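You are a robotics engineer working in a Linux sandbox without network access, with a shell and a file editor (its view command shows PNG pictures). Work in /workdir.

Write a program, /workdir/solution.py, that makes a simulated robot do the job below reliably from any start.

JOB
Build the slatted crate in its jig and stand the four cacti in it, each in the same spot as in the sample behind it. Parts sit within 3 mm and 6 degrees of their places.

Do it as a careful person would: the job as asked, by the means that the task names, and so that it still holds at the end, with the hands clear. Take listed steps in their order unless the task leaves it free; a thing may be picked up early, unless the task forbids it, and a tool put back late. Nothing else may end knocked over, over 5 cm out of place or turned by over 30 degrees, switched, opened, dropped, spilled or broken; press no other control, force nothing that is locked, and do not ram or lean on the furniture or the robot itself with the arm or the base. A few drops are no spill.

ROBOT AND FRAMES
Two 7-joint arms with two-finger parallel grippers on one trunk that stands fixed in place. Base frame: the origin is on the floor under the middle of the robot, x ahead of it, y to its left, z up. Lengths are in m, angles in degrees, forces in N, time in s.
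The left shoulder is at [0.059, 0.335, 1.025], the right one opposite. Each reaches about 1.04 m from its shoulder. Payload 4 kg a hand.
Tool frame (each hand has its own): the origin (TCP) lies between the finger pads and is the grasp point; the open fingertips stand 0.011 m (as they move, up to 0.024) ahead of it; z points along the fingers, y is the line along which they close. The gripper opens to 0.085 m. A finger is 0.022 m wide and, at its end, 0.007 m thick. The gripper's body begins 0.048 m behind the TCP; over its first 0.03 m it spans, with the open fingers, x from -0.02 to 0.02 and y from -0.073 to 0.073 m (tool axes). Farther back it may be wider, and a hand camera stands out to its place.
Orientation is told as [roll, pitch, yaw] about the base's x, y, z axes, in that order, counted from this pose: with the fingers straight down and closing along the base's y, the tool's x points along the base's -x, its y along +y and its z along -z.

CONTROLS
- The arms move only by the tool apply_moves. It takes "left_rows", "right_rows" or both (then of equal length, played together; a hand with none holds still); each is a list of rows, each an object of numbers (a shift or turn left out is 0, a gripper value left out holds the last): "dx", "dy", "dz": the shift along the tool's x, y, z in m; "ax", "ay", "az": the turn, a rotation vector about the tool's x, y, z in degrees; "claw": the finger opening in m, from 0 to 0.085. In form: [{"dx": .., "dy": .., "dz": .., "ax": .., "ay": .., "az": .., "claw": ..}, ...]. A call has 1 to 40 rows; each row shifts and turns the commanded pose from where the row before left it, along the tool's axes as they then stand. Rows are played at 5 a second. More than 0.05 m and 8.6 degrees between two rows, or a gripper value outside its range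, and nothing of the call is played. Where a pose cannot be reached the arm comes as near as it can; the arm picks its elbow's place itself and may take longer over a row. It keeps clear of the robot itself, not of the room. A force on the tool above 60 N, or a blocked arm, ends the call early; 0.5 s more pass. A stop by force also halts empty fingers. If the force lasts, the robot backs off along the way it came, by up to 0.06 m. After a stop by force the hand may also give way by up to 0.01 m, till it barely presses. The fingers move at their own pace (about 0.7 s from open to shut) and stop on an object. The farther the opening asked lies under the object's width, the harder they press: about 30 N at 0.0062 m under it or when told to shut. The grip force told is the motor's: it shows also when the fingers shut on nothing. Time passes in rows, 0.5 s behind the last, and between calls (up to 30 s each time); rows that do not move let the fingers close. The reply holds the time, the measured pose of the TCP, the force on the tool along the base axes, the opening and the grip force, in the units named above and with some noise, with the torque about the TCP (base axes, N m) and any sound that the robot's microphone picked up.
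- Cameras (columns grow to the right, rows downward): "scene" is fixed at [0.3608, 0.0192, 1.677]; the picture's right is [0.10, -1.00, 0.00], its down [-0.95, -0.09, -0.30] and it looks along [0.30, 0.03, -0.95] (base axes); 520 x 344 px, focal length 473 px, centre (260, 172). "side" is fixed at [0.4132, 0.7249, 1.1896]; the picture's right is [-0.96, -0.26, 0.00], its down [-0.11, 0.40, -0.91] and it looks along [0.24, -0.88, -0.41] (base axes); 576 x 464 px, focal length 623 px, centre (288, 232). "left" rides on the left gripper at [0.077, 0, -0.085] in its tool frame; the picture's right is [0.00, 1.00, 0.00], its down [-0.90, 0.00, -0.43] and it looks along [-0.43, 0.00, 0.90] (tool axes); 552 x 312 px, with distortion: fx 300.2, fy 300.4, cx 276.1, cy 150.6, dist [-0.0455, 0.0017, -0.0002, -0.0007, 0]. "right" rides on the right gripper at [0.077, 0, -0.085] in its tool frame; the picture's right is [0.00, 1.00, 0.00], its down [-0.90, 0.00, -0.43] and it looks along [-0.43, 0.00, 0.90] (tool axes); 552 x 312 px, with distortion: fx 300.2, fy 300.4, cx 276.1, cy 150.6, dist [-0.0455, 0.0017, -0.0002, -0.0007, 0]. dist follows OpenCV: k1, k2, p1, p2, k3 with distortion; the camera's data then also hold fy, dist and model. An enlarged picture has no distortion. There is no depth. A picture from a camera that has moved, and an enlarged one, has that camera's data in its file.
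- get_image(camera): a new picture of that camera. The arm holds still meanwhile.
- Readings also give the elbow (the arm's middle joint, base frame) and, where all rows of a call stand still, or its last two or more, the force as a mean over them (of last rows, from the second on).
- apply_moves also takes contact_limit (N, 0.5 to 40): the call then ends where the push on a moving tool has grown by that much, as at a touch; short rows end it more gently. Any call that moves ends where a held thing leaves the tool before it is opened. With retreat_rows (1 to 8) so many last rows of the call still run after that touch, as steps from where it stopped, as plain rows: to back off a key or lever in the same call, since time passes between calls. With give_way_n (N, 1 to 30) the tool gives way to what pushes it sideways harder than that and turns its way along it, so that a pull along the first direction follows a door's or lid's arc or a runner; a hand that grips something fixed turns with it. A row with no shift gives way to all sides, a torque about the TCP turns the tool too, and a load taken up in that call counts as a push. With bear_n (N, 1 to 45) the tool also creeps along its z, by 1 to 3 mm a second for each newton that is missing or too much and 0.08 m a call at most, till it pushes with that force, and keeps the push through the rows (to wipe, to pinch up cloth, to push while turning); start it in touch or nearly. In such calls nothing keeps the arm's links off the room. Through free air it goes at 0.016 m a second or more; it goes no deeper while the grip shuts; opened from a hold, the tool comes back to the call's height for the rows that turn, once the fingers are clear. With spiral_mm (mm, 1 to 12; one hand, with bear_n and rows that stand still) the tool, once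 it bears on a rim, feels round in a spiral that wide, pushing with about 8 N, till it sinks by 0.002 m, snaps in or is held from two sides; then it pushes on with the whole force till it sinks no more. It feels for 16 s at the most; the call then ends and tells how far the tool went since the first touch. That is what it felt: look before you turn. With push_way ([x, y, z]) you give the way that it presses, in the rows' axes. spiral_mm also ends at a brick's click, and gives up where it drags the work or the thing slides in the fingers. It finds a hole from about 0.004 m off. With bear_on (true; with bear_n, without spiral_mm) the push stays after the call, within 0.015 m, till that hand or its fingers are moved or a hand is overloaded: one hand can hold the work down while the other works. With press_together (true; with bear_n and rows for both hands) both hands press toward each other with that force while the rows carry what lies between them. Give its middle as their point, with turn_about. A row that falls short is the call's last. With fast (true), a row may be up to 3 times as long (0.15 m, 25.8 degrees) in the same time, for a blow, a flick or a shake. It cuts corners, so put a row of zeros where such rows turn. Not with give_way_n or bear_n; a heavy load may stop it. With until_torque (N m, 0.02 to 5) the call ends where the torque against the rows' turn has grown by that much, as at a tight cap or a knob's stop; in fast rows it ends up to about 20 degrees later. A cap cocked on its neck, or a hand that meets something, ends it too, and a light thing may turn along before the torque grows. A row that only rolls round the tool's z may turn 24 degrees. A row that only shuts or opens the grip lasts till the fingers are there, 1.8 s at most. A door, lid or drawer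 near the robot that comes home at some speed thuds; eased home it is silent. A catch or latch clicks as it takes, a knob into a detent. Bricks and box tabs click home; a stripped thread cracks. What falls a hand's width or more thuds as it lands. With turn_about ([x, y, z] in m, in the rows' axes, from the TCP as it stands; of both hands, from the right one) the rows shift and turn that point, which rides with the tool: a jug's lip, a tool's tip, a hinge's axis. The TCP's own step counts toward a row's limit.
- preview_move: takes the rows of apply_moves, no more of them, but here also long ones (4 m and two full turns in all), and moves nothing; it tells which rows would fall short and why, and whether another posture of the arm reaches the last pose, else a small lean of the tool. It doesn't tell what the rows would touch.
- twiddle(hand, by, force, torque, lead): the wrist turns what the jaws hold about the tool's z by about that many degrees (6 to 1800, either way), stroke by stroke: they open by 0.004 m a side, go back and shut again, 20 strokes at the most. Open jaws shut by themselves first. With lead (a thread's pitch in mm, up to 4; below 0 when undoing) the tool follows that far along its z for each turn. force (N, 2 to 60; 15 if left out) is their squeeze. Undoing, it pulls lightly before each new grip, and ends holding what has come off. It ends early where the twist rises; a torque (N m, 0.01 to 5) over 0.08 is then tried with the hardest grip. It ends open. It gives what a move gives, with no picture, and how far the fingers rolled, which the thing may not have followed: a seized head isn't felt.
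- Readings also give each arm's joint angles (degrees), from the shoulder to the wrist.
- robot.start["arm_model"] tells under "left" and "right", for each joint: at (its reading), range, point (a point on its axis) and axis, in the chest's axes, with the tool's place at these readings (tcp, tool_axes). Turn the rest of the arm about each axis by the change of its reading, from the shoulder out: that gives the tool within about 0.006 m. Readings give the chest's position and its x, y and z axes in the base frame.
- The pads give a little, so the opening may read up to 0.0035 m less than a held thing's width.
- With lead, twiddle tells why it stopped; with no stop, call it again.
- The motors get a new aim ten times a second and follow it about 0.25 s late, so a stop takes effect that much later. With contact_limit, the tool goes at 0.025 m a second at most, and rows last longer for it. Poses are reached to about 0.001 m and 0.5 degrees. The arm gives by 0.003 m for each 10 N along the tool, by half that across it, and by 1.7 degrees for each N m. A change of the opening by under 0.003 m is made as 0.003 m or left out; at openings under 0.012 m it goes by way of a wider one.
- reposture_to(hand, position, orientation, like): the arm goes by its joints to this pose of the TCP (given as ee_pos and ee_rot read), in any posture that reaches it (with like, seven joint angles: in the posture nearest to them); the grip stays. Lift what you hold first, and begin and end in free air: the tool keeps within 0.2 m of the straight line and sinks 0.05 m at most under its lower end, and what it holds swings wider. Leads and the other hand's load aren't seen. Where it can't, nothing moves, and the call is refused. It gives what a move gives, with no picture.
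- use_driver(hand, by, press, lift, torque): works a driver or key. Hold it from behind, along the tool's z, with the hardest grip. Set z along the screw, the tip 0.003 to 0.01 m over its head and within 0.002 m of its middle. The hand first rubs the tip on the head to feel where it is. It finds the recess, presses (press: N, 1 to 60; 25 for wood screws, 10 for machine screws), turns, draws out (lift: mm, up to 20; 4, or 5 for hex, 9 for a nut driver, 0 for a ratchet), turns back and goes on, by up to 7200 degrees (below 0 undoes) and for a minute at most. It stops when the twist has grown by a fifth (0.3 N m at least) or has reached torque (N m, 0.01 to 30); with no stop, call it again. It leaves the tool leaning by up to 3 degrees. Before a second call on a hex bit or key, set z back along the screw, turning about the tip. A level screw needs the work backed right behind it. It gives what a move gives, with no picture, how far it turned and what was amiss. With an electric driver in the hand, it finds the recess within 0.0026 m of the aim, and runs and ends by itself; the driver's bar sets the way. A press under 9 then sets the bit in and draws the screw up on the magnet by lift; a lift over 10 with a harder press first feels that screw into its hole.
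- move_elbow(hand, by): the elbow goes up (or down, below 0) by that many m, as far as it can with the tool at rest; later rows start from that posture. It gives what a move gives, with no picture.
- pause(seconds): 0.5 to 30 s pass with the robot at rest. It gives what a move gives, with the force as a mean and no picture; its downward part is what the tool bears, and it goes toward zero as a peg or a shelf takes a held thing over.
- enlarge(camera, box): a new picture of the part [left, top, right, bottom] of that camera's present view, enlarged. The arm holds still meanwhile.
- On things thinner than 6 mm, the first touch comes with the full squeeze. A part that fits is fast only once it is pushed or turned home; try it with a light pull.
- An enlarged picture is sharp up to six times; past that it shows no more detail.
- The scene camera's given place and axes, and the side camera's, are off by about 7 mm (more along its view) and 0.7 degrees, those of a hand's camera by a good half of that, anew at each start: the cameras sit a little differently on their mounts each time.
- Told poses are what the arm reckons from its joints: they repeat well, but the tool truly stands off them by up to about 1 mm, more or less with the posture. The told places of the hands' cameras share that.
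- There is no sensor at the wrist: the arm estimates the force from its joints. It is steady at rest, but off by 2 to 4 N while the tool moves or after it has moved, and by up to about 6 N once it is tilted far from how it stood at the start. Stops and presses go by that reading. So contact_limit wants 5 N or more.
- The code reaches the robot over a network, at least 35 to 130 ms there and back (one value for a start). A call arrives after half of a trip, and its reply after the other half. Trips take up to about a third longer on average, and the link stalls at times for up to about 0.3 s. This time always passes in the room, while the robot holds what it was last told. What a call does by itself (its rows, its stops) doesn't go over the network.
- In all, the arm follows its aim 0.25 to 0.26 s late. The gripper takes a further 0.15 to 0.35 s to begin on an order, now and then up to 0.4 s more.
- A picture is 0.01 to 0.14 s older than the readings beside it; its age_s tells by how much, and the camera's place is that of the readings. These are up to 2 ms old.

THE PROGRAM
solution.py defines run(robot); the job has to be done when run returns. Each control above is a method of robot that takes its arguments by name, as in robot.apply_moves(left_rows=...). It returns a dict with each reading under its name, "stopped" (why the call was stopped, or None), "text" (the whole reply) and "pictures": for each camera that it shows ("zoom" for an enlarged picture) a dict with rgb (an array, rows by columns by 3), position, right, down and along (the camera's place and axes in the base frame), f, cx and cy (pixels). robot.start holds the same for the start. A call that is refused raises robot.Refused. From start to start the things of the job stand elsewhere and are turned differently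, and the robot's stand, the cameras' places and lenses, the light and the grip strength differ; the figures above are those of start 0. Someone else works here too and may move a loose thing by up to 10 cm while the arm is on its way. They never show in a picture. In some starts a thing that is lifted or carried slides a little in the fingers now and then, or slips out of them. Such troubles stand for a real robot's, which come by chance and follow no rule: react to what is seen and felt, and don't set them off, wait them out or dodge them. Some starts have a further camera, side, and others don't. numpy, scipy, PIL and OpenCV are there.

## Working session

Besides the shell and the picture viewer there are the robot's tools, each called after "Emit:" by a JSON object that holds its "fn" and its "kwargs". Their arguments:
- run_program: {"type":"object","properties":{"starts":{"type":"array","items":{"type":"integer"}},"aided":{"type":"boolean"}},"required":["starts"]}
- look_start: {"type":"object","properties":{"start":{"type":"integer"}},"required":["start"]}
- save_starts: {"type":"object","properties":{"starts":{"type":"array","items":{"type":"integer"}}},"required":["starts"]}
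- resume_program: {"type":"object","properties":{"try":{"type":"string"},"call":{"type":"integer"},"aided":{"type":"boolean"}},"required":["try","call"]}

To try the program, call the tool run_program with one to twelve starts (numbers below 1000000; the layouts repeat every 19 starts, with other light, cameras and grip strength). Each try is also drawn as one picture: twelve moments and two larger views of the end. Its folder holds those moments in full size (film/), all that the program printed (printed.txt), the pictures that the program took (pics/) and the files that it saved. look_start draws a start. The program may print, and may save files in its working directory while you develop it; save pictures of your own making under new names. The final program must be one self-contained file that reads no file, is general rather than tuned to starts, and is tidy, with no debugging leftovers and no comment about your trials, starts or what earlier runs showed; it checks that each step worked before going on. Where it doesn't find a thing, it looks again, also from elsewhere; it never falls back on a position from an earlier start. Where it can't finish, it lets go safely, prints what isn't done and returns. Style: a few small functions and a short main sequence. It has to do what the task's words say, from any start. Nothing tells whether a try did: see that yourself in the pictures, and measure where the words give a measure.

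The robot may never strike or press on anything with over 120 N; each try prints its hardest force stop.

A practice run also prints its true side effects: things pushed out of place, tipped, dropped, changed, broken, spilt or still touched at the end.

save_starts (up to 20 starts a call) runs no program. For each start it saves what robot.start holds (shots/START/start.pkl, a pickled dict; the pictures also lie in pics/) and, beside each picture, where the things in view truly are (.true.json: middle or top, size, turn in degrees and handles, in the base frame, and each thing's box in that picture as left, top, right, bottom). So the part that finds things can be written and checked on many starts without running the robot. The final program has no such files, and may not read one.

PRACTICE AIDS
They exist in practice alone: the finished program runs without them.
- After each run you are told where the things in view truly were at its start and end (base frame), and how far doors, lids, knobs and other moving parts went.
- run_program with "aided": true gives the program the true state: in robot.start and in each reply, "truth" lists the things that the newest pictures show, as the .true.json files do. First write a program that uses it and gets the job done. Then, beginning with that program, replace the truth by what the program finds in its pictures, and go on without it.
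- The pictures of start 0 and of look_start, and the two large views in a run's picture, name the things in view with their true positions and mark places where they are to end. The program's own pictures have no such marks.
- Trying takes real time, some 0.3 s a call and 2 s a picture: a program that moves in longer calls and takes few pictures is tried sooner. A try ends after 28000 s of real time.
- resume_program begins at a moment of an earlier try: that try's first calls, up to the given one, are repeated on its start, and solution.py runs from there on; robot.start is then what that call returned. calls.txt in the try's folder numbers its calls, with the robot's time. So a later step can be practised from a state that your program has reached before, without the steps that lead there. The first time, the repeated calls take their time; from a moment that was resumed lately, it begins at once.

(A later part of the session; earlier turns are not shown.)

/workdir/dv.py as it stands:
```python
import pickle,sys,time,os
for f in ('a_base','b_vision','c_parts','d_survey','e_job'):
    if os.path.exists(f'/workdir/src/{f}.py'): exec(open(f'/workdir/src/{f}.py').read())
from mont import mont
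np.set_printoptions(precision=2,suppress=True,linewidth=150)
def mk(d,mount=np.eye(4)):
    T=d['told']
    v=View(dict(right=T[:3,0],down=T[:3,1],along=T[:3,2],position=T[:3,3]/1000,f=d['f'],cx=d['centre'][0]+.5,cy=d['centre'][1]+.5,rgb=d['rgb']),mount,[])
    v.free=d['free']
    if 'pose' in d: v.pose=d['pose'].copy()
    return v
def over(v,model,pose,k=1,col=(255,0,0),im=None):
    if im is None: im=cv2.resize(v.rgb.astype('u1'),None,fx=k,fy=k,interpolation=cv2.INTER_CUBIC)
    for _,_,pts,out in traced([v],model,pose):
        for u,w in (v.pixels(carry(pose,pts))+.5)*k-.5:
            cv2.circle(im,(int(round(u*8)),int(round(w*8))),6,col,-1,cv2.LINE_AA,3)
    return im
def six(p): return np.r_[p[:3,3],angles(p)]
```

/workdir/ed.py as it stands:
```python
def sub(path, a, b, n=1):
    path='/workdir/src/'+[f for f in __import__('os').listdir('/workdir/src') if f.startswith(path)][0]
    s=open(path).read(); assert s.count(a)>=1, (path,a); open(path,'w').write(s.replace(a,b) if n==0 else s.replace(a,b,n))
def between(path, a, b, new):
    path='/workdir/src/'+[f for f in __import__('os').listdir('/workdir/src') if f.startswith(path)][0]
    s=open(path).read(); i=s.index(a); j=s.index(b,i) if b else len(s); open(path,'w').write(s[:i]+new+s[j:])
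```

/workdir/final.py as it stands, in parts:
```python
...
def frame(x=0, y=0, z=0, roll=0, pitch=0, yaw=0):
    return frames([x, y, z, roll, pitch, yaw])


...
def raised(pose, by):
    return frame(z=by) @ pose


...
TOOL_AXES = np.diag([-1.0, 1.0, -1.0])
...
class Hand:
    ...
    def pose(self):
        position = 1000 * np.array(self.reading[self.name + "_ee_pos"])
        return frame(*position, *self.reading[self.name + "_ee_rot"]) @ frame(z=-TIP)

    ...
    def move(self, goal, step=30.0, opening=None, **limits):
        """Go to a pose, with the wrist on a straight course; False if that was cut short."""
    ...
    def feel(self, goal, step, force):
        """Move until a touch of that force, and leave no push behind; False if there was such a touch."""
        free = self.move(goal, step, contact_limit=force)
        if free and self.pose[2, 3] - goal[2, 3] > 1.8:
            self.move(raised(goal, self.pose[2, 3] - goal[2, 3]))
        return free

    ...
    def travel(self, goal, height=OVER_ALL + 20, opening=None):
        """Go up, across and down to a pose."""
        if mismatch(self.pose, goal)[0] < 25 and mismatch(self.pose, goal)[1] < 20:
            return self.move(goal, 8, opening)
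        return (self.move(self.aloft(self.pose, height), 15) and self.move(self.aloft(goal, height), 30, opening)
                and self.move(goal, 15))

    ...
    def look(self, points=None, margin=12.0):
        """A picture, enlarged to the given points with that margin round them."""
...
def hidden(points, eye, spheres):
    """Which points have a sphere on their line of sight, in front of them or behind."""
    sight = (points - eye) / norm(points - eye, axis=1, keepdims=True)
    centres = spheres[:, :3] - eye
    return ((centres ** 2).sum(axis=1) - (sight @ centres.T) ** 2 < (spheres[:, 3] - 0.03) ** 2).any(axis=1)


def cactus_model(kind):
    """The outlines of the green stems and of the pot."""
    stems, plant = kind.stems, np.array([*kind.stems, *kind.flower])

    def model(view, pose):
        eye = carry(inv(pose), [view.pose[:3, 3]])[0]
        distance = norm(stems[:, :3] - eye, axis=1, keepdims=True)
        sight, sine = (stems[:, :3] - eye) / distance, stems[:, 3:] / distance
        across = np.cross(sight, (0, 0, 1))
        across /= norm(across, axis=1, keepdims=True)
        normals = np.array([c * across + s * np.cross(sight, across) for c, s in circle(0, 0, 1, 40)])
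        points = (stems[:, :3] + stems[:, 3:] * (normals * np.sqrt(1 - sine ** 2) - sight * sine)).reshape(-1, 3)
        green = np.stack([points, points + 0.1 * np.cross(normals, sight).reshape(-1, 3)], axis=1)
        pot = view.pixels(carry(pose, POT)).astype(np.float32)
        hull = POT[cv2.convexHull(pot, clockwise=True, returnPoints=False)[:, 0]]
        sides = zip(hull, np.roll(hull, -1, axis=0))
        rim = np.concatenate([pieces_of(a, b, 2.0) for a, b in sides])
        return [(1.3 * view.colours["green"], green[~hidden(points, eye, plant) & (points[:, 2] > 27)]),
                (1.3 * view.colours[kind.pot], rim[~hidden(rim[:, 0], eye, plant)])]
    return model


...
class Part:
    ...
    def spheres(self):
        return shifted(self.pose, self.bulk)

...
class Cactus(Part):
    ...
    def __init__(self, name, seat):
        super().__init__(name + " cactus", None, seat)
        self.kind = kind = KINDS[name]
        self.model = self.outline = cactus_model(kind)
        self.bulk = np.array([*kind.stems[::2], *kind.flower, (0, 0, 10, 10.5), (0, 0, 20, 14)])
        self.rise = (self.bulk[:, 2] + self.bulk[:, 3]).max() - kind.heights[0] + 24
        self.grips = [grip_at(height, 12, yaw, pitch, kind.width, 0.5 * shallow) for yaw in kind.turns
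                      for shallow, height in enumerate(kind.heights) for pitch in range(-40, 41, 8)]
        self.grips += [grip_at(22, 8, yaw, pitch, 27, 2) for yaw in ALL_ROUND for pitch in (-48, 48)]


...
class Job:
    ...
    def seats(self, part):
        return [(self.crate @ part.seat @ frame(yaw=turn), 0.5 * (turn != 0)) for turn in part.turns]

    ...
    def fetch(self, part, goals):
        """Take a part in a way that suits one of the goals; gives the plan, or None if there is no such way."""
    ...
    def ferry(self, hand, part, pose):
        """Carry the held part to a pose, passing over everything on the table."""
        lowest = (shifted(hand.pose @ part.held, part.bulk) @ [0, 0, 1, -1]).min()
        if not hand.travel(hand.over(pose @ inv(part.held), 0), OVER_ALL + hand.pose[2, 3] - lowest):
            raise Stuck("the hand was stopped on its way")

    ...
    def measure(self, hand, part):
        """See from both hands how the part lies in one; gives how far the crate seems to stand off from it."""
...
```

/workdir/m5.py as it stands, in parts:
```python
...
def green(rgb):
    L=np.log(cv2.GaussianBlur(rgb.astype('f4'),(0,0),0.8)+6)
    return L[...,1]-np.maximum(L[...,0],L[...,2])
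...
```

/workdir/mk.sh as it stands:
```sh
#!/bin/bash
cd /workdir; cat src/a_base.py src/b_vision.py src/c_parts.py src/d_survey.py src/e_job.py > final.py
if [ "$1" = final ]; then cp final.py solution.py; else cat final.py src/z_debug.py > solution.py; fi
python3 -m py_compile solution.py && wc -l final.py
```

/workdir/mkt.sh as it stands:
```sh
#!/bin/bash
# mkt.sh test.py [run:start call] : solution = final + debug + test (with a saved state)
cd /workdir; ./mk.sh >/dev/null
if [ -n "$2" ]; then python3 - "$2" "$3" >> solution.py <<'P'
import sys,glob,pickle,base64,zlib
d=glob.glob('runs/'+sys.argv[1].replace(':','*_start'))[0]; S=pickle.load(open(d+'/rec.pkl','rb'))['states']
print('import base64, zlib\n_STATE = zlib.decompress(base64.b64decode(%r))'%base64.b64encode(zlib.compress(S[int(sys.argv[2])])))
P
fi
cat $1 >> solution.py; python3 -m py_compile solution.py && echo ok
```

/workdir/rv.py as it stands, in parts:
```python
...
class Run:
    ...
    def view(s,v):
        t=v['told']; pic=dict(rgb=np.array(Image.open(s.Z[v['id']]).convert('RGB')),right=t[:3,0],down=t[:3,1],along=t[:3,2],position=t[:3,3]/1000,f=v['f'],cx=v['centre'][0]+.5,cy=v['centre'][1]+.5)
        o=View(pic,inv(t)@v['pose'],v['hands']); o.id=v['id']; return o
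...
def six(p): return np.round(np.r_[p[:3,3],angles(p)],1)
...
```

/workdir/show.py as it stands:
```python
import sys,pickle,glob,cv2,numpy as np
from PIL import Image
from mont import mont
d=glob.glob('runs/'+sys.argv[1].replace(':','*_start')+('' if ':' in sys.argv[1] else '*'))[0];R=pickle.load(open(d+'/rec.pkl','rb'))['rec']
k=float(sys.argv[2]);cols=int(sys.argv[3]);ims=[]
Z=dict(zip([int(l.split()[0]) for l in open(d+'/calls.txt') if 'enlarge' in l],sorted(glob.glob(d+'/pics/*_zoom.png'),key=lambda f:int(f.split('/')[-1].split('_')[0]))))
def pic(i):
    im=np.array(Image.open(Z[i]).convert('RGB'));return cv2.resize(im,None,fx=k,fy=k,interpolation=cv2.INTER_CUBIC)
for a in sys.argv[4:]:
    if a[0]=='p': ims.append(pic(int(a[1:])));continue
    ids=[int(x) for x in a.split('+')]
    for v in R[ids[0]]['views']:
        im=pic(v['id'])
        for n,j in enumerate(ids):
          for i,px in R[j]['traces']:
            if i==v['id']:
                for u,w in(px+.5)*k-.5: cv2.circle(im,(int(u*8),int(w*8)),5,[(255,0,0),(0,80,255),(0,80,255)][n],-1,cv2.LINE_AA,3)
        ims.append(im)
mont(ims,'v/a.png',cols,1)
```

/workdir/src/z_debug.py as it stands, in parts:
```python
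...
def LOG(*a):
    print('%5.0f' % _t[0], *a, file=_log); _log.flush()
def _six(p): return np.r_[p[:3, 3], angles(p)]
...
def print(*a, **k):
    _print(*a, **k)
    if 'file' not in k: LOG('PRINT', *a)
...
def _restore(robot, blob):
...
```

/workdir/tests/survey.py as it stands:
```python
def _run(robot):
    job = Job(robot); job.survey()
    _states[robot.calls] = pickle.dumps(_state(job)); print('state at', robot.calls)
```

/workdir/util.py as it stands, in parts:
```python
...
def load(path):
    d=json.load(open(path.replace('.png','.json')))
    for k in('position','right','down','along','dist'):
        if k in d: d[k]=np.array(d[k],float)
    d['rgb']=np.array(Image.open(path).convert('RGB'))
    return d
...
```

```bash
cd /workdir && python3 - <<'E'
from ed import *
sub('c','''def cactus_model(kind):
    """The outlines of the green stems and of the pot."""''','''def cactus_model(kind, lit=False):
    """The outlines of the green stems and of the pot; a grey pot that is lit stands out by its brightness too."""''')
sub('c','''        return [(1.3 * view.colours["green"], green[~hidden(points, eye, plant) & (points[:, 2] > 27)]),
                (1.3 * view.colours[kind.pot], rim[~hidden(rim[:, 0], eye, plant)])]''','''        glaze = 1.3 * view.colours[kind.pot] + (view.white / 30 if lit and kind.pot == "grey" else 0)
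        return [(1.3 * view.colours["green"], green[~hidden(points, eye, plant) & (points[:, 2] > 27)]),
                (glaze, rim[~hidden(rim[:, 0], eye, plant)])]''')
sub('c','self.model = self.outline = cactus_model(kind)','self.model, self.outline = cactus_model(kind), cactus_model(kind, lit=True)')
E
./mkt.sh tests/survey.py; grep -n "L17[5-9]\|L18[0-9]" runs/020_start9/log.txt | head -1; awk '$1>960 && $1<1030' runs/020_start9/log.txt | grep -v sight | cut -c1-200; python3 show.py 020:9 1.6 2 178 183 188
```

```text
ok
294:  958   L175 look_ov [529] cluster cactus d [-0.6 -0.6  0.4 -0.   0.2 -1.1] 0.85 [ 570.6 -188.   730.8   -0.2    0.6   13.1] true [ 571. -188.  770.] top 809 yaw -105.0 tilt 0
  962   #531 apply r 8 [ 570.5 -187.7  792.5] F [-2.6, -0.6, -0.5] w 30.1 g 0.0   
  964   #532 apply r  [ 570.5 -187.6  792.6] F [-2.6, -0.5, -0.6] w 18.2 g 21.4   
  984   L178 measure [541, 542] cluster cactus d [-0.   0.5  1.1  0.1  0.1 -3.7] 0.15 [660.1 -63.2 816.6  -0.1  -0.1  -2.4] true [659. -63. 853.] top 893 yaw -118.0 tilt 1
  984   L179 measure [541, 542] cluster cactus d [-1.8  0.8 -2.5  0.  -1.7 -7. ] 0.25 [652.3 -62.1 813.9   0.6  11.7  -5.6] true [659. -63. 853.] top 893 yaw -118.0 tilt 1
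  984   L180 measure [541, 542] cluster cactus d [ 1.7  0.2  2.3  0.  -0.6 -4.1] 0.07 [666.  -63.6 818.5  -0.5  -9.4  -2.7] true [659. -63. 853.] top 893 yaw -118.0 tilt 1
  988   L183 measure [544, 545] cluster cactus d [-0.5  0.2  0.4 -0.2 -0.3  1.6] 0.23 [659.4 -62.8 814.9   0.3  -0.1  -4.1] true [659. -63. 855.] top 897 yaw -117.0 tilt 12
  988   L184 measure [544, 545] cluster cactus d [-1.7  0.4  4.3  0.1  6.   7.5] 0.29 [657.5 -63.3 818.7  -0.3   3.7   1.7] true [659. -63. 855.] top 897 yaw -117.0 tilt 12
  988   L185 measure [544, 545] cluster cactus d [ 1.7 -0.4  2.6 -0.  -0.  -0.1] 0.21 [666.  -62.7 818.4   0.9 -10.3  -6. ] true [659. -63. 855.] top 897 yaw -117.0 tilt 12
  990   L188 measure [547, 548] cluster cactus d [-0.7 -0.2  2.4 -0.  -0.1 -0.8] 0.19 [660.8 -63.1 818.    0.2   0.2   0.8] true [658. -63. 851.] top 894 yaw -117.0 tilt 15
  990   L189 measure [547, 548] cluster cactus d [-2.7 -0.6 -4.2 -0.2 -2.4 -5.8] 0.21 [652.9 -61.7 811.6   1.1  12.5  -4.1] true [658. -63. 851.] top 894 yaw -117.0 tilt 15
  990   L190 measure [547, 548] cluster cactus d [ 1.1 -0.2 -2.1 -0.  -0.5 -0.7] 0.15 [666.5 -63.3 814.9  -0.4  -9.4   1. ] true [658. -63. 851.] top 894 yaw -117.0 tilt 15
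  990 PRINT cluster cactus: it cannot be seen in the hand
 1002 MOVED big potted cluster cactus [ 569. -188.  818.] [ 569. -187.  771.] tilt 15
 1002   #552 apply r 6 [ 562.9 -187.   793.8] F [-1.8, 0.3, -0.4] w 17.9 g 21.7 stopped in row 19 (right hand): the force on the tool changed by as much as was asked; the commanded pose now lies on th
 1003 MOVED big potted cluster cactus [ 569. -187.  771.] [ 579. -186.  770.] tilt 1
 1003   #553 apply r  [ 563.  -187.1  793.9] F [-1.3, 0.4, -0.8] w 25.3 g 0.1   
 1006 plan cluster cactus 1.9 right [   0.3   -0.6 -169.9] [   0.    -0.  -181.9] 19 [659.9 -63.  739. ] 1.3s
 1019   L191 look_ov [558] cluster cactus d [ 9.1 -0.1  0.3  0.1  0.2 -3.1] 0.83 [ 579.5 -185.9  731.1   -0.2    0.8   10.1] true [ 580. -186.  770.] top 809 yaw -107.0 tilt 0
 1019 plan cluster cactus 1.9 right [   0.2   -0.8 -172.9] [   0.    -0.  -181.9] 19 [659.9 -63.  739. ] 1.2s
 1022   L192 look_ov [560] cluster cactus d [-0.1 -0.1  0.2  0.   0.  -1.7] 0.85 [ 579.4 -186.1  731.3   -0.2    0.8    8.4] true [ 580. -186.  770.] top 809 yaw -107.0 tilt 0
 1026   #562 apply r 8 [ 579.6 -186.2  793. ] F [-1.2, -1.6, 0.0] w 30.1 g 0.1   
 1028   #563 apply r  [ 579.6 -186.1  793.1] F [-1.1, -1.7, 0.0] w 18.2 g 22.1   
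(1766, 1512) [(883, 504), (883, 504), (883, 504), (883, 504), (883, 504), (883, 504)]
```

View /workdir/v/a.png

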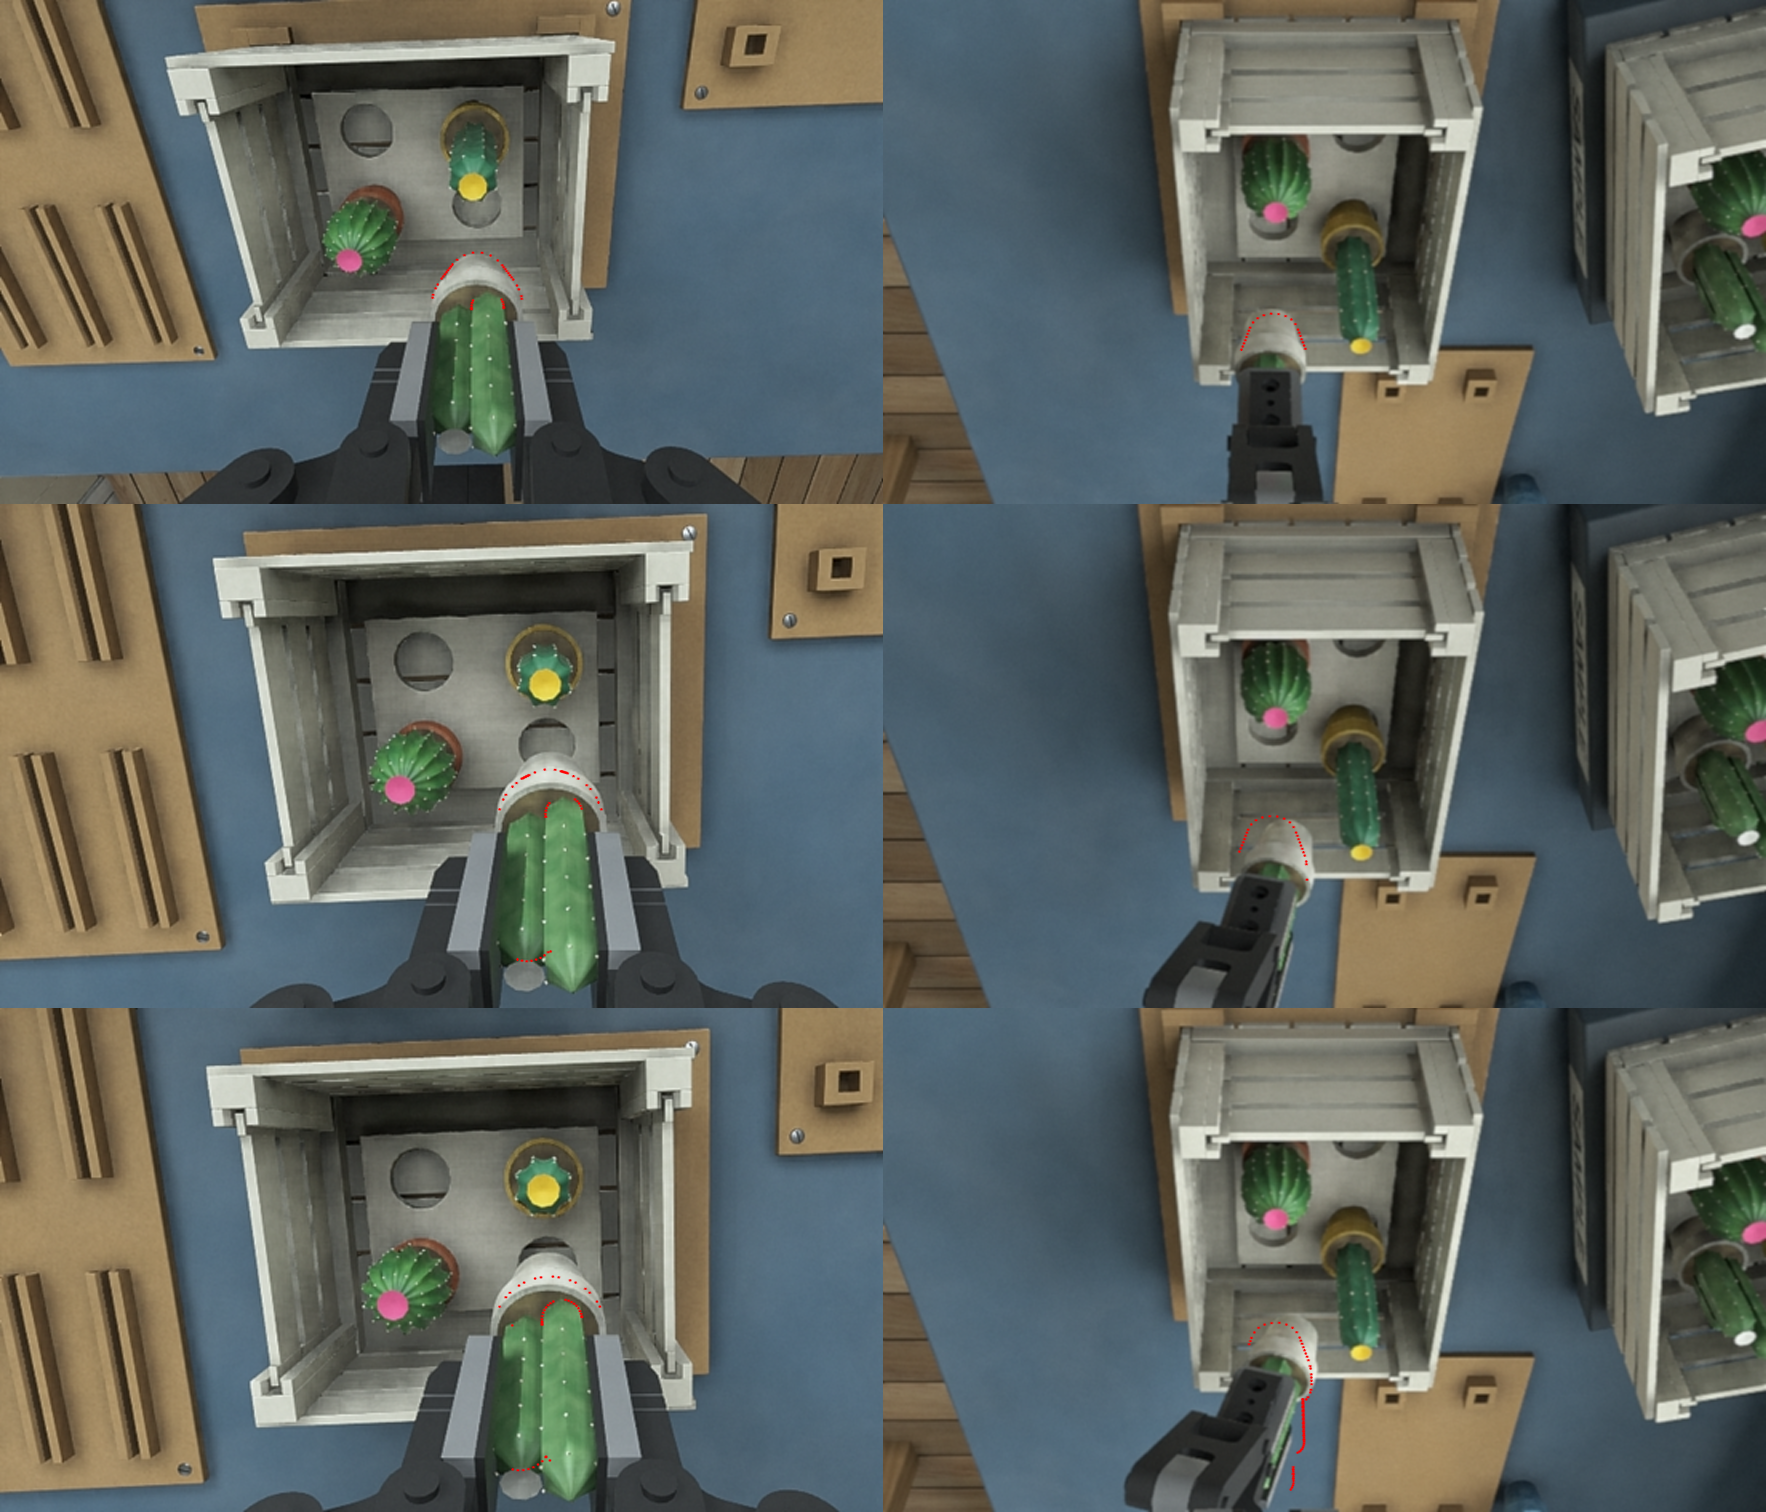

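Emit:
{"fn": "run_program", "kwargs": {"starts": [3,7], "aided": true}}

```text
start 3: the program ran to its end; ended at 178 s after 122 calls; force stops 0; side effects: none; picture: runs/021_start3/film.png
truly, at the start (base frame, m): slatted crate side middle [0.727, -0.135, 0.769], turned -90.0 degrees; slatted crate side middle [0.775, -0.135, 0.769], turned -90.0 degrees; eared end slat middle [0.626, 0.281, 0.744], turned -90.0 degrees; eared end slat middle [0.626, 0.245, 0.744], turned -90.0 degrees; eared end slat middle [0.626, 0.209, 0.744], turned -90.0 degrees; eared end slat middle [0.74, 0.281, 0.744], turned -90.0 degrees; eared end slat middle [0.74, 0.245, 0.744], turned -90.0 degrees; eared end slat middle [0.74, 0.209, 0.744], turned -90.0 degrees; big potted barrel cactus middle [0.529, -0.147, 0.76], turned -141.0 degrees; big potted cluster cactus middle [0.644, -0.049, 0.77], turned -152.0 degrees; big potted saguaro cactus middle [0.528, 0.032, 0.777], turned -56.0 degrees; big potted column cactus middle [0.521, 0.162, 0.772], turned -138.0 degrees; dresser shelf middle [0.601, 0.435, 0.748], turned -90.0 degrees; dresser cornice middle [0.537, 0.45, 0.739], turned -90.0 degrees; dresser shelf middle [0.659, 0.435, 0.748], turned -90.0 degrees; plate rack middle [0.74, 0.435, 0.787], turned -90.0 degrees
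truly, at the end (base frame, m): slatted crate side middle [0.727, -0.135, 0.769], turned -90.0 degrees; slatted crate side middle [0.775, -0.135, 0.769], turned -90.0 degrees; eared end slat middle [0.626, 0.281, 0.744], turned -90.0 degrees; eared end slat middle [0.626, 0.245, 0.744], turned -90.0 degrees; eared end slat middle [0.626, 0.209, 0.744], turned -90.0 degrees; eared end slat middle [0.74, 0.281, 0.744], turned -90.0 degrees; eared end slat middle [0.74, 0.245, 0.744], turned -90.0 degrees; eared end slat middle [0.74, 0.209, 0.744], turned -90.0 degrees; big potted barrel cactus middle [0.529, -0.147, 0.76], turned -141.0 degrees; big potted cluster cactus middle [0.644, -0.049, 0.77], turned -152.0 degrees; big potted saguaro cactus middle [0.528, 0.032, 0.777], turned -56.0 degrees; big potted column cactus middle [0.521, 0.162, 0.772], turned -138.0 degrees; dresser cornice middle [0.537, 0.45, 0.739], turned -90.0 degrees; dresser shelf middle [0.601, 0.435, 0.748], turned -90.0 degrees; dresser shelf middle [0.659, 0.435, 0.748], turned -90.0 degrees; crate floor middle [0.678, 0.06, 0.742], turned -90.0 degrees
state at 122

start 7: the program ran to its end; ended at 175 s after 122 calls; force stops 0; side effects: none; picture: runs/021_start7/film.png
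truly, at the start (base frame, m): slatted crate side middle [0.727, -0.235, 0.769], turned -90.0 degrees; slatted crate side middle [0.775, -0.235, 0.769], turned -90.0 degrees; eared end slat middle [0.626, 0.181, 0.744], turned -90.0 degrees; eared end slat middle [0.626, 0.145, 0.744], turned -90.0 degrees; eared end slat middle [0.626, 0.109, 0.744], turned -90.0 degrees; eared end slat middle [0.74, 0.181, 0.744], turned -90.0 degrees; eared end slat middle [0.74, 0.145, 0.744], turned -90.0 degrees; eared end slat middle [0.74, 0.109, 0.744], turned -90.0 degrees; big potted barrel cactus middle [0.529, -0.092, 0.76], turned 3.0 degrees; big potted cluster cactus middle [0.653, -0.175, 0.77], turned -149.0 degrees; big potted saguaro cactus middle [0.519, -0.03, 0.777], turned -167.0 degrees; big potted column cactus middle [0.566, 0.032, 0.772], turned -39.0 degrees; dresser shelf middle [0.601, 0.335, 0.748], turned -90.0 degrees; dresser cornice middle [0.537, 0.35, 0.739], turned -90.0 degrees; dresser shelf middle [0.659, 0.335, 0.748], turned -90.0 degrees; plate rack middle [0.74, 0.335, 0.787], turned -90.0 degrees
truly, at the end (base frame, m): slatted crate side middle [0.727, -0.235, 0.769], turned -90.0 degrees; slatted crate side middle [0.775, -0.235, 0.769], turned -90.0 degrees; eared end slat middle [0.626, 0.181, 0.744], turned -90.0 degrees; eared end slat middle [0.626, 0.145, 0.744], turned -90.0 degrees; eared end slat middle [0.626, 0.109, 0.744], turned -90.0 degrees; eared end slat middle [0.74, 0.181, 0.744], turned -90.0 degrees; eared end slat middle [0.74, 0.145, 0.744], turned -90.0 degrees; eared end slat middle [0.74, 0.109, 0.744], turned -90.0 degrees; big potted barrel cactus middle [0.529, -0.092, 0.76], turned 3.0 degrees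; big potted cluster cactus middle [0.653, -0.175, 0.77], turned -149.0 degrees; big potted saguaro cactus middle [0.519, -0.03, 0.777], turned -167.0 degrees; big potted column cactus middle [0.566, 0.032, 0.772], turned -39.0 degrees; dresser shelf middle [0.601, 0.335, 0.748], turned -90.0 degrees; dresser cornice middle [0.537, 0.35, 0.739], turned -90.0 degrees; crate floor middle [0.678, -0.04, 0.742], turned -90.0 degrees; dresser shelf middle [0.659, 0.335, 0.748], turned -90.0 degrees
state at 122
```

```bash
cd /workdir && cat > tests/spiral.py <<'E'
def _run(robot):
    job = _restore(robot, _STATE); part = job.parts[0]
    plan = job.fetch(part, job.seats(part)); hand, goal = plan.hand, plan.goal
    job.ferry(hand, part, raised(goal, part.entry))
    for dx, dy, bear, wide in [(0, 0, 6, 4), (1, 1, 6, 4), (-4, 0, 6, 4), (0, -2, 4, 4), (1.5, 0, 8, 5), (-1.5, 2.5, 8, 5)]:
        offset = job.measure(hand, part)
        seat = frame(dx, dy) @ offset @ goal @ inv(part.held)
        hand.travel(raised(seat, part.entry), hand.pose[2, 3])
        free = hand.feel(raised(seat, 3), 4, 7)
        LOG('TRY', dx, dy, 'free', free, _six(hand.pose), 'seat', _six(seat))
        if not free:
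            way = TOOL_AXES @ hand.pose[:3, :3].T @ [0, 0, -1]
            t = _t[0]
            hand.reading = r = robot.apply_moves(**{hand.name + '_rows': [{'dx': 0.0}] * 2}, bear_n=bear, spiral_mm=wide, push_way=list(map(float, way)))
            hand.aim = hand.pose
            LOG('SPIRAL', _t[0] - t, _six(hand.pose), r['stopped'], [l for l in r['text'].split('\n') if not l.startswith(('time', 'left_', 'right_', 'chest', 'left joints', 'right joints'))], r[hand.name + '_wrist_force'])
            hand.look(part.spheres()[:, :3]); LOG([x for x in _truth['now'] if 'side' in x['name']][0])
        hand.move(raised(hand.aim, seat[2, 3] + part.entry - hand.pose[2, 3]), 4)
    job.measure(hand, part)
E
./mkt.sh tests/spiral.py 021:3 122
```

```text
ok
```

Emit:
{"fn": "resume_program", "kwargs": {"try": "021_start3", "call": 122, "aided": true}}

```text
start 3: the program ran to its end; ended at 313 s after 61 calls; force stops 0; side effects: crate wall is still touched; picture: runs/022_start3/film.png
truly, at the start (base frame, m): slatted crate side middle [0.727, -0.135, 0.769], turned -90.0 degrees; slatted crate side middle [0.775, -0.135, 0.769], turned -90.0 degrees; eared end slat middle [0.626, 0.281, 0.744], turned -90.0 degrees; eared end slat middle [0.626, 0.245, 0.744], turned -90.0 degrees; eared end slat middle [0.626, 0.209, 0.744], turned -90.0 degrees; eared end slat middle [0.74, 0.281, 0.744], turned -90.0 degrees; eared end slat middle [0.74, 0.245, 0.744], turned -90.0 degrees; eared end slat middle [0.74, 0.209, 0.744], turned -90.0 degrees; big potted barrel cactus middle [0.529, -0.147, 0.76], turned -141.0 degrees; big potted cluster cactus middle [0.644, -0.049, 0.77], turned -152.0 degrees; big potted saguaro cactus middle [0.528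, 0.032, 0.777], turned -56.0 degrees; big potted column cactus middle [0.521, 0.162, 0.772], turned -138.0 degrees; dresser shelf middle [0.601, 0.435, 0.748], turned -90.0 degrees; dresser cornice middle [0.537, 0.45, 0.739], turned -90.0 degrees; dresser shelf middle [0.659, 0.435, 0.748], turned -90.0 degrees; plate rack middle [0.74, 0.435, 0.787], turned -90.0 degrees
truly, at the end (base frame, m): slatted crate side middle [0.634, 0.061, 0.8], turned 90.0 degrees; slatted crate side middle [0.775, -0.135, 0.769], turned -90.0 degrees; eared end slat middle [0.626, 0.281, 0.744], turned -90.0 degrees; eared end slat middle [0.626, 0.245, 0.744], turned -90.0 degrees; eared end slat middle [0.626, 0.209, 0.744], turned -90.0 degrees; eared end slat middle [0.74, 0.281, 0.744], turned -90.0 degrees; eared end slat middle [0.74, 0.245, 0.744], turned -90.0 degrees; eared end slat middle [0.74, 0.209, 0.744], turned -90.0 degrees; big potted barrel cactus middle [0.529, -0.147, 0.76], turned -141.0 degrees; big potted cluster cactus middle [0.644, -0.049, 0.77], turned -152.0 degrees; big potted saguaro cactus middle [0.528, 0.032, 0.777], turned -56.0 degrees; big potted column cactus middle [0.521, 0.162, 0.772], turned -138.0 degrees; crate floor middle [0.678, 0.061, 0.742], turned -90.0 degrees; finished sample crate middle [0.862, 0.084, 0.792], turned -112.0 degrees; dresser shelf middle [0.601, 0.435, 0.748], turned -90.0 degrees; dresser shelf middle [0.659, 0.435, 0.748], turned -90.0 degrees
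```

```bash
cd /workdir && d=$(ls -d runs/* | tail -1); echo $d; grep -v "sight\|#.*spiral" $d/log.txt | awk '!/measure/ || (++n%3==1)' | cut -c1-420
```

```text
runs/022_start3
  178 plan side 1.1 right [  0.   -0.  -90.8] [  -0.    -0.  -270.7] 3 [627.7  61.6 807. ] 0.0s
  187   L0 look_ov [6] side d [-1.8  4.9 -0.1  0.   0.2  0. ] 0.99 [ 735.4 -135.3  802.9    0.     0.2  -90.8] true [ 727. -135.  769.] top 803 yaw -90.0 tilt 0
  191   #8 apply r 8 [ 735.5 -134.9  804.8] F [0.1, 1.9, 2.6] w 14.4 g 0.0   
  193   #9 apply r  [ 735.  -134.8  805.2] F [-1.1, 1.6, 2.6] w 3.2 g 20.6   
  212   L3 measure [18, 19] side d [-1.3  0.1  0.3 -0.  -1.3 -0. ] 0.66 [626.7  59.5 835.7  -0.1  -1.4  89.1] true [633.  59. 802.] top 836 yaw 89.0 tilt 1
  216   #21 apply r 7 [629.   63.3 817.8] F [-0.5, -0.3, 2.2] w 2.9 g 20.8 stopped in row 8 (right hand): the force on the tool changed by as much as was asked; the commanded pose now lies on the row's line, as far along as the tool got stopped in row 8 (right hand): the force on the tool changed by as much as was asked; the commanded pose now lies on the row's line, as far along as the tool got 
  216 TRY 0 0 free False [629.1  62.9 793.8  -0.3   0.9  89.5] seat [628.4  62.4 784.9  -0.    1.3  89.5]
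  229   #22 apply r  [628.8  57.  814.1] F [1.3, 0.0, -0.8] w 2.9 g 20.3 stopped in row 2 (right hand): it sank and bears again, or is held from two sides; the commanded pose is now the measured one the right tool went since the first touch: [-0.0006, -0.0064, -0.0029] | stopped in row 2 (right hand): it sank and bears again, or is held from two sides; the commanded pose is now the measured one 
  229 {'name': 'slatted crate side', 'centre': [0.635, 0.056, 0.779], 'size': [0.132, 0.016, 0.068], 'yaw': 90.0, 'tilt': 5, 'foot_top_z': [0.739, 0.818]}
  231   L9 measure [25, 26] side d [-1.  -0.8  2.2 -0.   3.7  0. ] 0.61 [628.6  54.6 836.9  -0.6  -8.9  89.9] true [635.  57. 801.] top 841 yaw 90.0 tilt 5
  236   #28 apply r 7 [630.7  64.6 817.3] F [0.3, 1.2, 0.8] w 2.9 g 20.7 stopped in row 8 (right hand): the force on the tool changed by as much as was asked; the commanded pose now lies on the row's line, as far along as the tool got stopped in row 8 (right hand): the force on the tool changed by as much as was asked; the commanded pose now lies on the row's line, as far along as the tool got 
  236 TRY 1 1 free False [630.7  63.  793.4  -0.    3.9  89.8] seat [630.5  62.6 784.6  -0.    4.3  89.6]
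  250 SPIRAL 13.800000000000011 [628.9  62.7 784.5  -0.4   3.   90.6] stopped in row 2 (right hand): it sank and bears again, or is held from two sides; the commanded pose is now the measured one ['the right tool went since the first touch: [-0.0023, -0.0005, -0.009]', 'stopped in row 2 (right hand): it sank and bears again, or is held from two sides; the commanded pose is now the measured one'] [-1.3, 1.8, 0.8]
  250 {'name': 'slatted crate side', 'centre': [0.635, 0.061, 0.774], 'size': [0.132, 0.016, 0.068], 'yaw': 90.0, 'tilt': 0, 'foot_top_z': [0.739, 0.808]}
  252   L15 measure [32, 33] side d [-0.1 -0.1  3.4 -0.  -5.3 -0. ] 0.42 [626.8  62.2 838.4  -0.4   3.5  90.2] true [635.  61. 802.] top 836 yaw 90.0 tilt 0
  256   #35 apply r 7 [625.9  65.1 816.8] F [-0.5, 0.5, 2.3] w 2.9 g 20.5 stopped in row 8 (right hand): the force on the tool changed by as much as was asked; the commanded pose now lies on the row's line, as far along as the tool got stopped in row 8 (right hand): the force on the tool changed by as much as was asked; the commanded pose now lies on the row's line, as far along as the tool got 
  256 TRY -4 0 free False [625.9  63.7 792.8   0.    3.4  89.7] seat [625.5  63.  783.9  -0.    3.4  89.7]
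  265 {'name': 'slatted crate side', 'centre': [0.632, 0.06, 0.775], 'size': [0.132, 0.016, 0.068], 'yaw': 90.0, 'tilt': 2, 'foot_top_z': [0.741, 0.809]}
  267   L18 measure [39, 40] side d [-0.  -0.1 -0.1  0.  -1.1 -0. ] 0.73 [624.1  61.3 834.3  -2.3  -0.7  90.4] true [631.  61. 801.] top 835 yaw 90.0 tilt 2
  272   #42 apply r 7 [628.6  63.1 816.8] F [-2.3, 1.4, 0.8] w 2.9 g 21.0 stopped in row 8 (right hand): the force on the tool changed by as much as was asked; the commanded pose now lies on the row's line, as far along as the tool got stopped in row 8 (right hand): the force on the tool changed by as much as was asked; the commanded pose now lies on the row's line, as far along as the tool got 
  272 TRY 0 -2 free False [628.6  61.4 792.9   0.1   4.1  89.9] seat [627.9  60.7 784.   -0.    4.5  89.6]
  278   #43 apply r  [626.7  63.4 809.9] F [0.6, 0.1, 1.7] w 2.9 g 20.3 stopped in row 2 (right hand): it sank and bears again, or is held from two sides; the commanded pose is now the measured one the right tool went since the first touch: [-0.002, 0.0001, -0.0068] | stopped in row 2 (right hand): it sank and bears again, or is held from two sides; the commanded pose is now the measured one 
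  278 {'name': 'slatted crate side', 'centre': [0.633, 0.059, 0.775], 'size': [0.132, 0.016, 0.068], 'yaw': 90.0, 'tilt': 0, 'foot_top_z': [0.741, 0.809]}
  280   L24 measure [46, 47] side d [ 1.4  0.6 -6.2 -0.   2.4 -0. ] 0.41 [626.1  60.9 828.7  -0.9  -7.7  90.2] true [633.  59. 801.] top 835 yaw 90.0 tilt 0
  284   #49 apply r 7 [630.7  63.7 817.3] F [1.0, 0.1, 2.5] w 2.9 g 20.6 stopped in row 8 (right hand): the force on the tool changed by as much as was asked; the commanded pose now lies on the row's line, as far along as the tool got stopped in row 8 (right hand): the force on the tool changed by as much as was asked; the commanded pose now lies on the row's line, as far along as the tool got 
  284 TRY 1.5 0 free False [630.7  61.6 793.4  -0.1   5.   89.6] seat [629.5  61.7 784.1  -0.    5.   89.7]
  301   #50 apply r  [622.5  60.5 816.6] F [2.1, -3.9, 7.1] w 2.9 g 20.5  the right tool went since the first touch: [-0.0086, -0.0038, -0.0002] 
  301 SPIRAL 17.200000000000045 [623.   58.5 792.7  -0.9   4.8  92.9] None ['the right tool went since the first touch: [-0.0086, -0.0038, -0.0002]'] [2.1, -3.9, 7.1]
  301 {'name': 'slatted crate side', 'centre': [0.629, 0.057, 0.782], 'size': [0.132, 0.016, 0.068], 'yaw': 93.0, 'tilt': 1, 'foot_top_z': [0.748, 0.816]}
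  303   L29 measure [53, 54] side d [ 1.7  0.9 -4.1 -0.   3.3 -0. ] 0.44 [618.   59.1 822.9  -0.1  -6.7  93.3] true [625.  58. 794.] top 828 yaw 93.0 tilt 0
  307   #56 apply r 7 [626.7  68.2 818. ] F [0.0, -0.3, 1.9] w 2.9 g 20.9 stopped in row 7 (right hand): the force on the tool changed by as much as was asked; the commanded pose now lies on the row's line, as far along as the tool got stopped in row 7 (right hand): the force on the tool changed by as much as was asked; the commanded pose now lies on the row's line, as far along as the tool got 
  307 TRY -1.5 2.5 free False [626.6  65.7 794.1   0.2   6.1  89.7] seat [626.7  65.4 783.4  -0.    6.2  89.5]
  310 SPIRAL 2.8000000000000114 [627.6  63.2 785.6  -0.6   4.6  90.6] stopped in row 2 (right hand): it sank and bears again, or is held from two sides; the commanded pose is now the measured one ['the right tool went since the first touch: [-0.0001, -0.0022, -0.0075]', 'stopped in row 2 (right hand): it sank and bears again, or is held from two sides; the commanded pose is now the measured one'] [0.3, -0.4, 1.0]
  310 {'name': 'slatted crate side', 'centre': [0.633, 0.061, 0.774], 'size': [0.132, 0.016, 0.068], 'yaw': 90.0, 'tilt': 0, 'foot_top_z': [0.74, 0.809]}
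  312   L35 measure [60, 61] side d [-0.5 -0.7  1.5  0.  -5.6 -0. ] 0.52 [627.7  61.8 836.2  -0.6   2.9  90.3] true [634.  61. 800.] top 834 yaw 90.0 tilt 0
  312 real time 161
```

```bash
cd /workdir && cat > t32.py <<'E'
from rv import *
import os
for d in sorted(glob.glob('runs/01[5-9]*')+glob.glob('runs/02[01]*')):
    try: D=pickle.load(open(d+'/rec.pkl','rb')); R=D['rec'][0]
    except Exception as e: continue
    if len(R['views'])<2: continue
    print(d[5:],*[six(inv(v['told'])@v['pose']) for v in R['views']])
E
python3 t32.py
```

```text
015_start14 [ 2.7  1.4  8.6  0.3 -0.1 -0.4] [ 3.3  3.8 -3.   0.   0.2 -0.4]
015_start16 [-1.6  3.1  4.  -0.1 -0.3  0.1] [ 2.6  2.4  2.   0.2 -0.3  0.4]
015_start3 [-2.3 -1.4 -1.9 -0.2 -0.1 -0. ] [ 3.3  2.9  8.1  0.8 -0.7  0.6]
015_start7 [ 0.5  2.7 -3.6 -0.2 -0.   0.2] [-3.1 -3.4  7.   0.1 -0.   0.2]
018_start7 [ 0.9  2.7 -3.6 -0.3 -0.1  0.3] [-2.3 -3.2  7.1  0.2 -0.2  0.2]
019_start14 [ 5.1  0.8  8.9  0.2 -0.6  0.2] [ 3.1  4.  -3.   0.   0.2 -0.4]
019_start2 [-1.7  0.1  1.8 -0.6 -0.1  0.1] [ 0.7  1.8 -1.8  0.4 -0.1 -0.6]
019_start3 [-1.2 -0.7 -1.8 -0.1 -0.4  0.4] [ 3.   3.4  8.   0.9 -0.6  0.4]
019_start8 [ 0.7  0.5 -0.1 -0.3 -0.1  0.3] [ 0.   0.5  9.5  0.4  0.5 -0.4]
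020_start2 [-4.  -1.   1.7 -0.8  0.4 -0.3] [ 3.   3.1 -1.9  0.7 -0.6 -0.2]
020_start3 [-1.6 -1.1 -1.6 -0.1 -0.3  0.3] [ 2.9  2.3  8.   0.6 -0.6  0.5]
020_start5 [-0.2 -3.8  3.8  0.2  0.5 -0.7] [-0.1  1.7  4.5  0.2 -0.   0.1]
020_start9 [ 0.1 -2.8  0.6 -0.8  0.  -0.1] [ 0.4  0.2  0.4  0.2  0.3 -0.1]
021_start3 [ 0.5 -1.3 -1.9 -0.2 -0.7  0.7] [ 3.9  3.2  8.   0.8 -0.8  0.9]
021_start7 [ 0.7  2.  -3.6 -0.4 -0.1  0.3] [-2.5 -3.4  7.1  0.1 -0.1  0.3]
```

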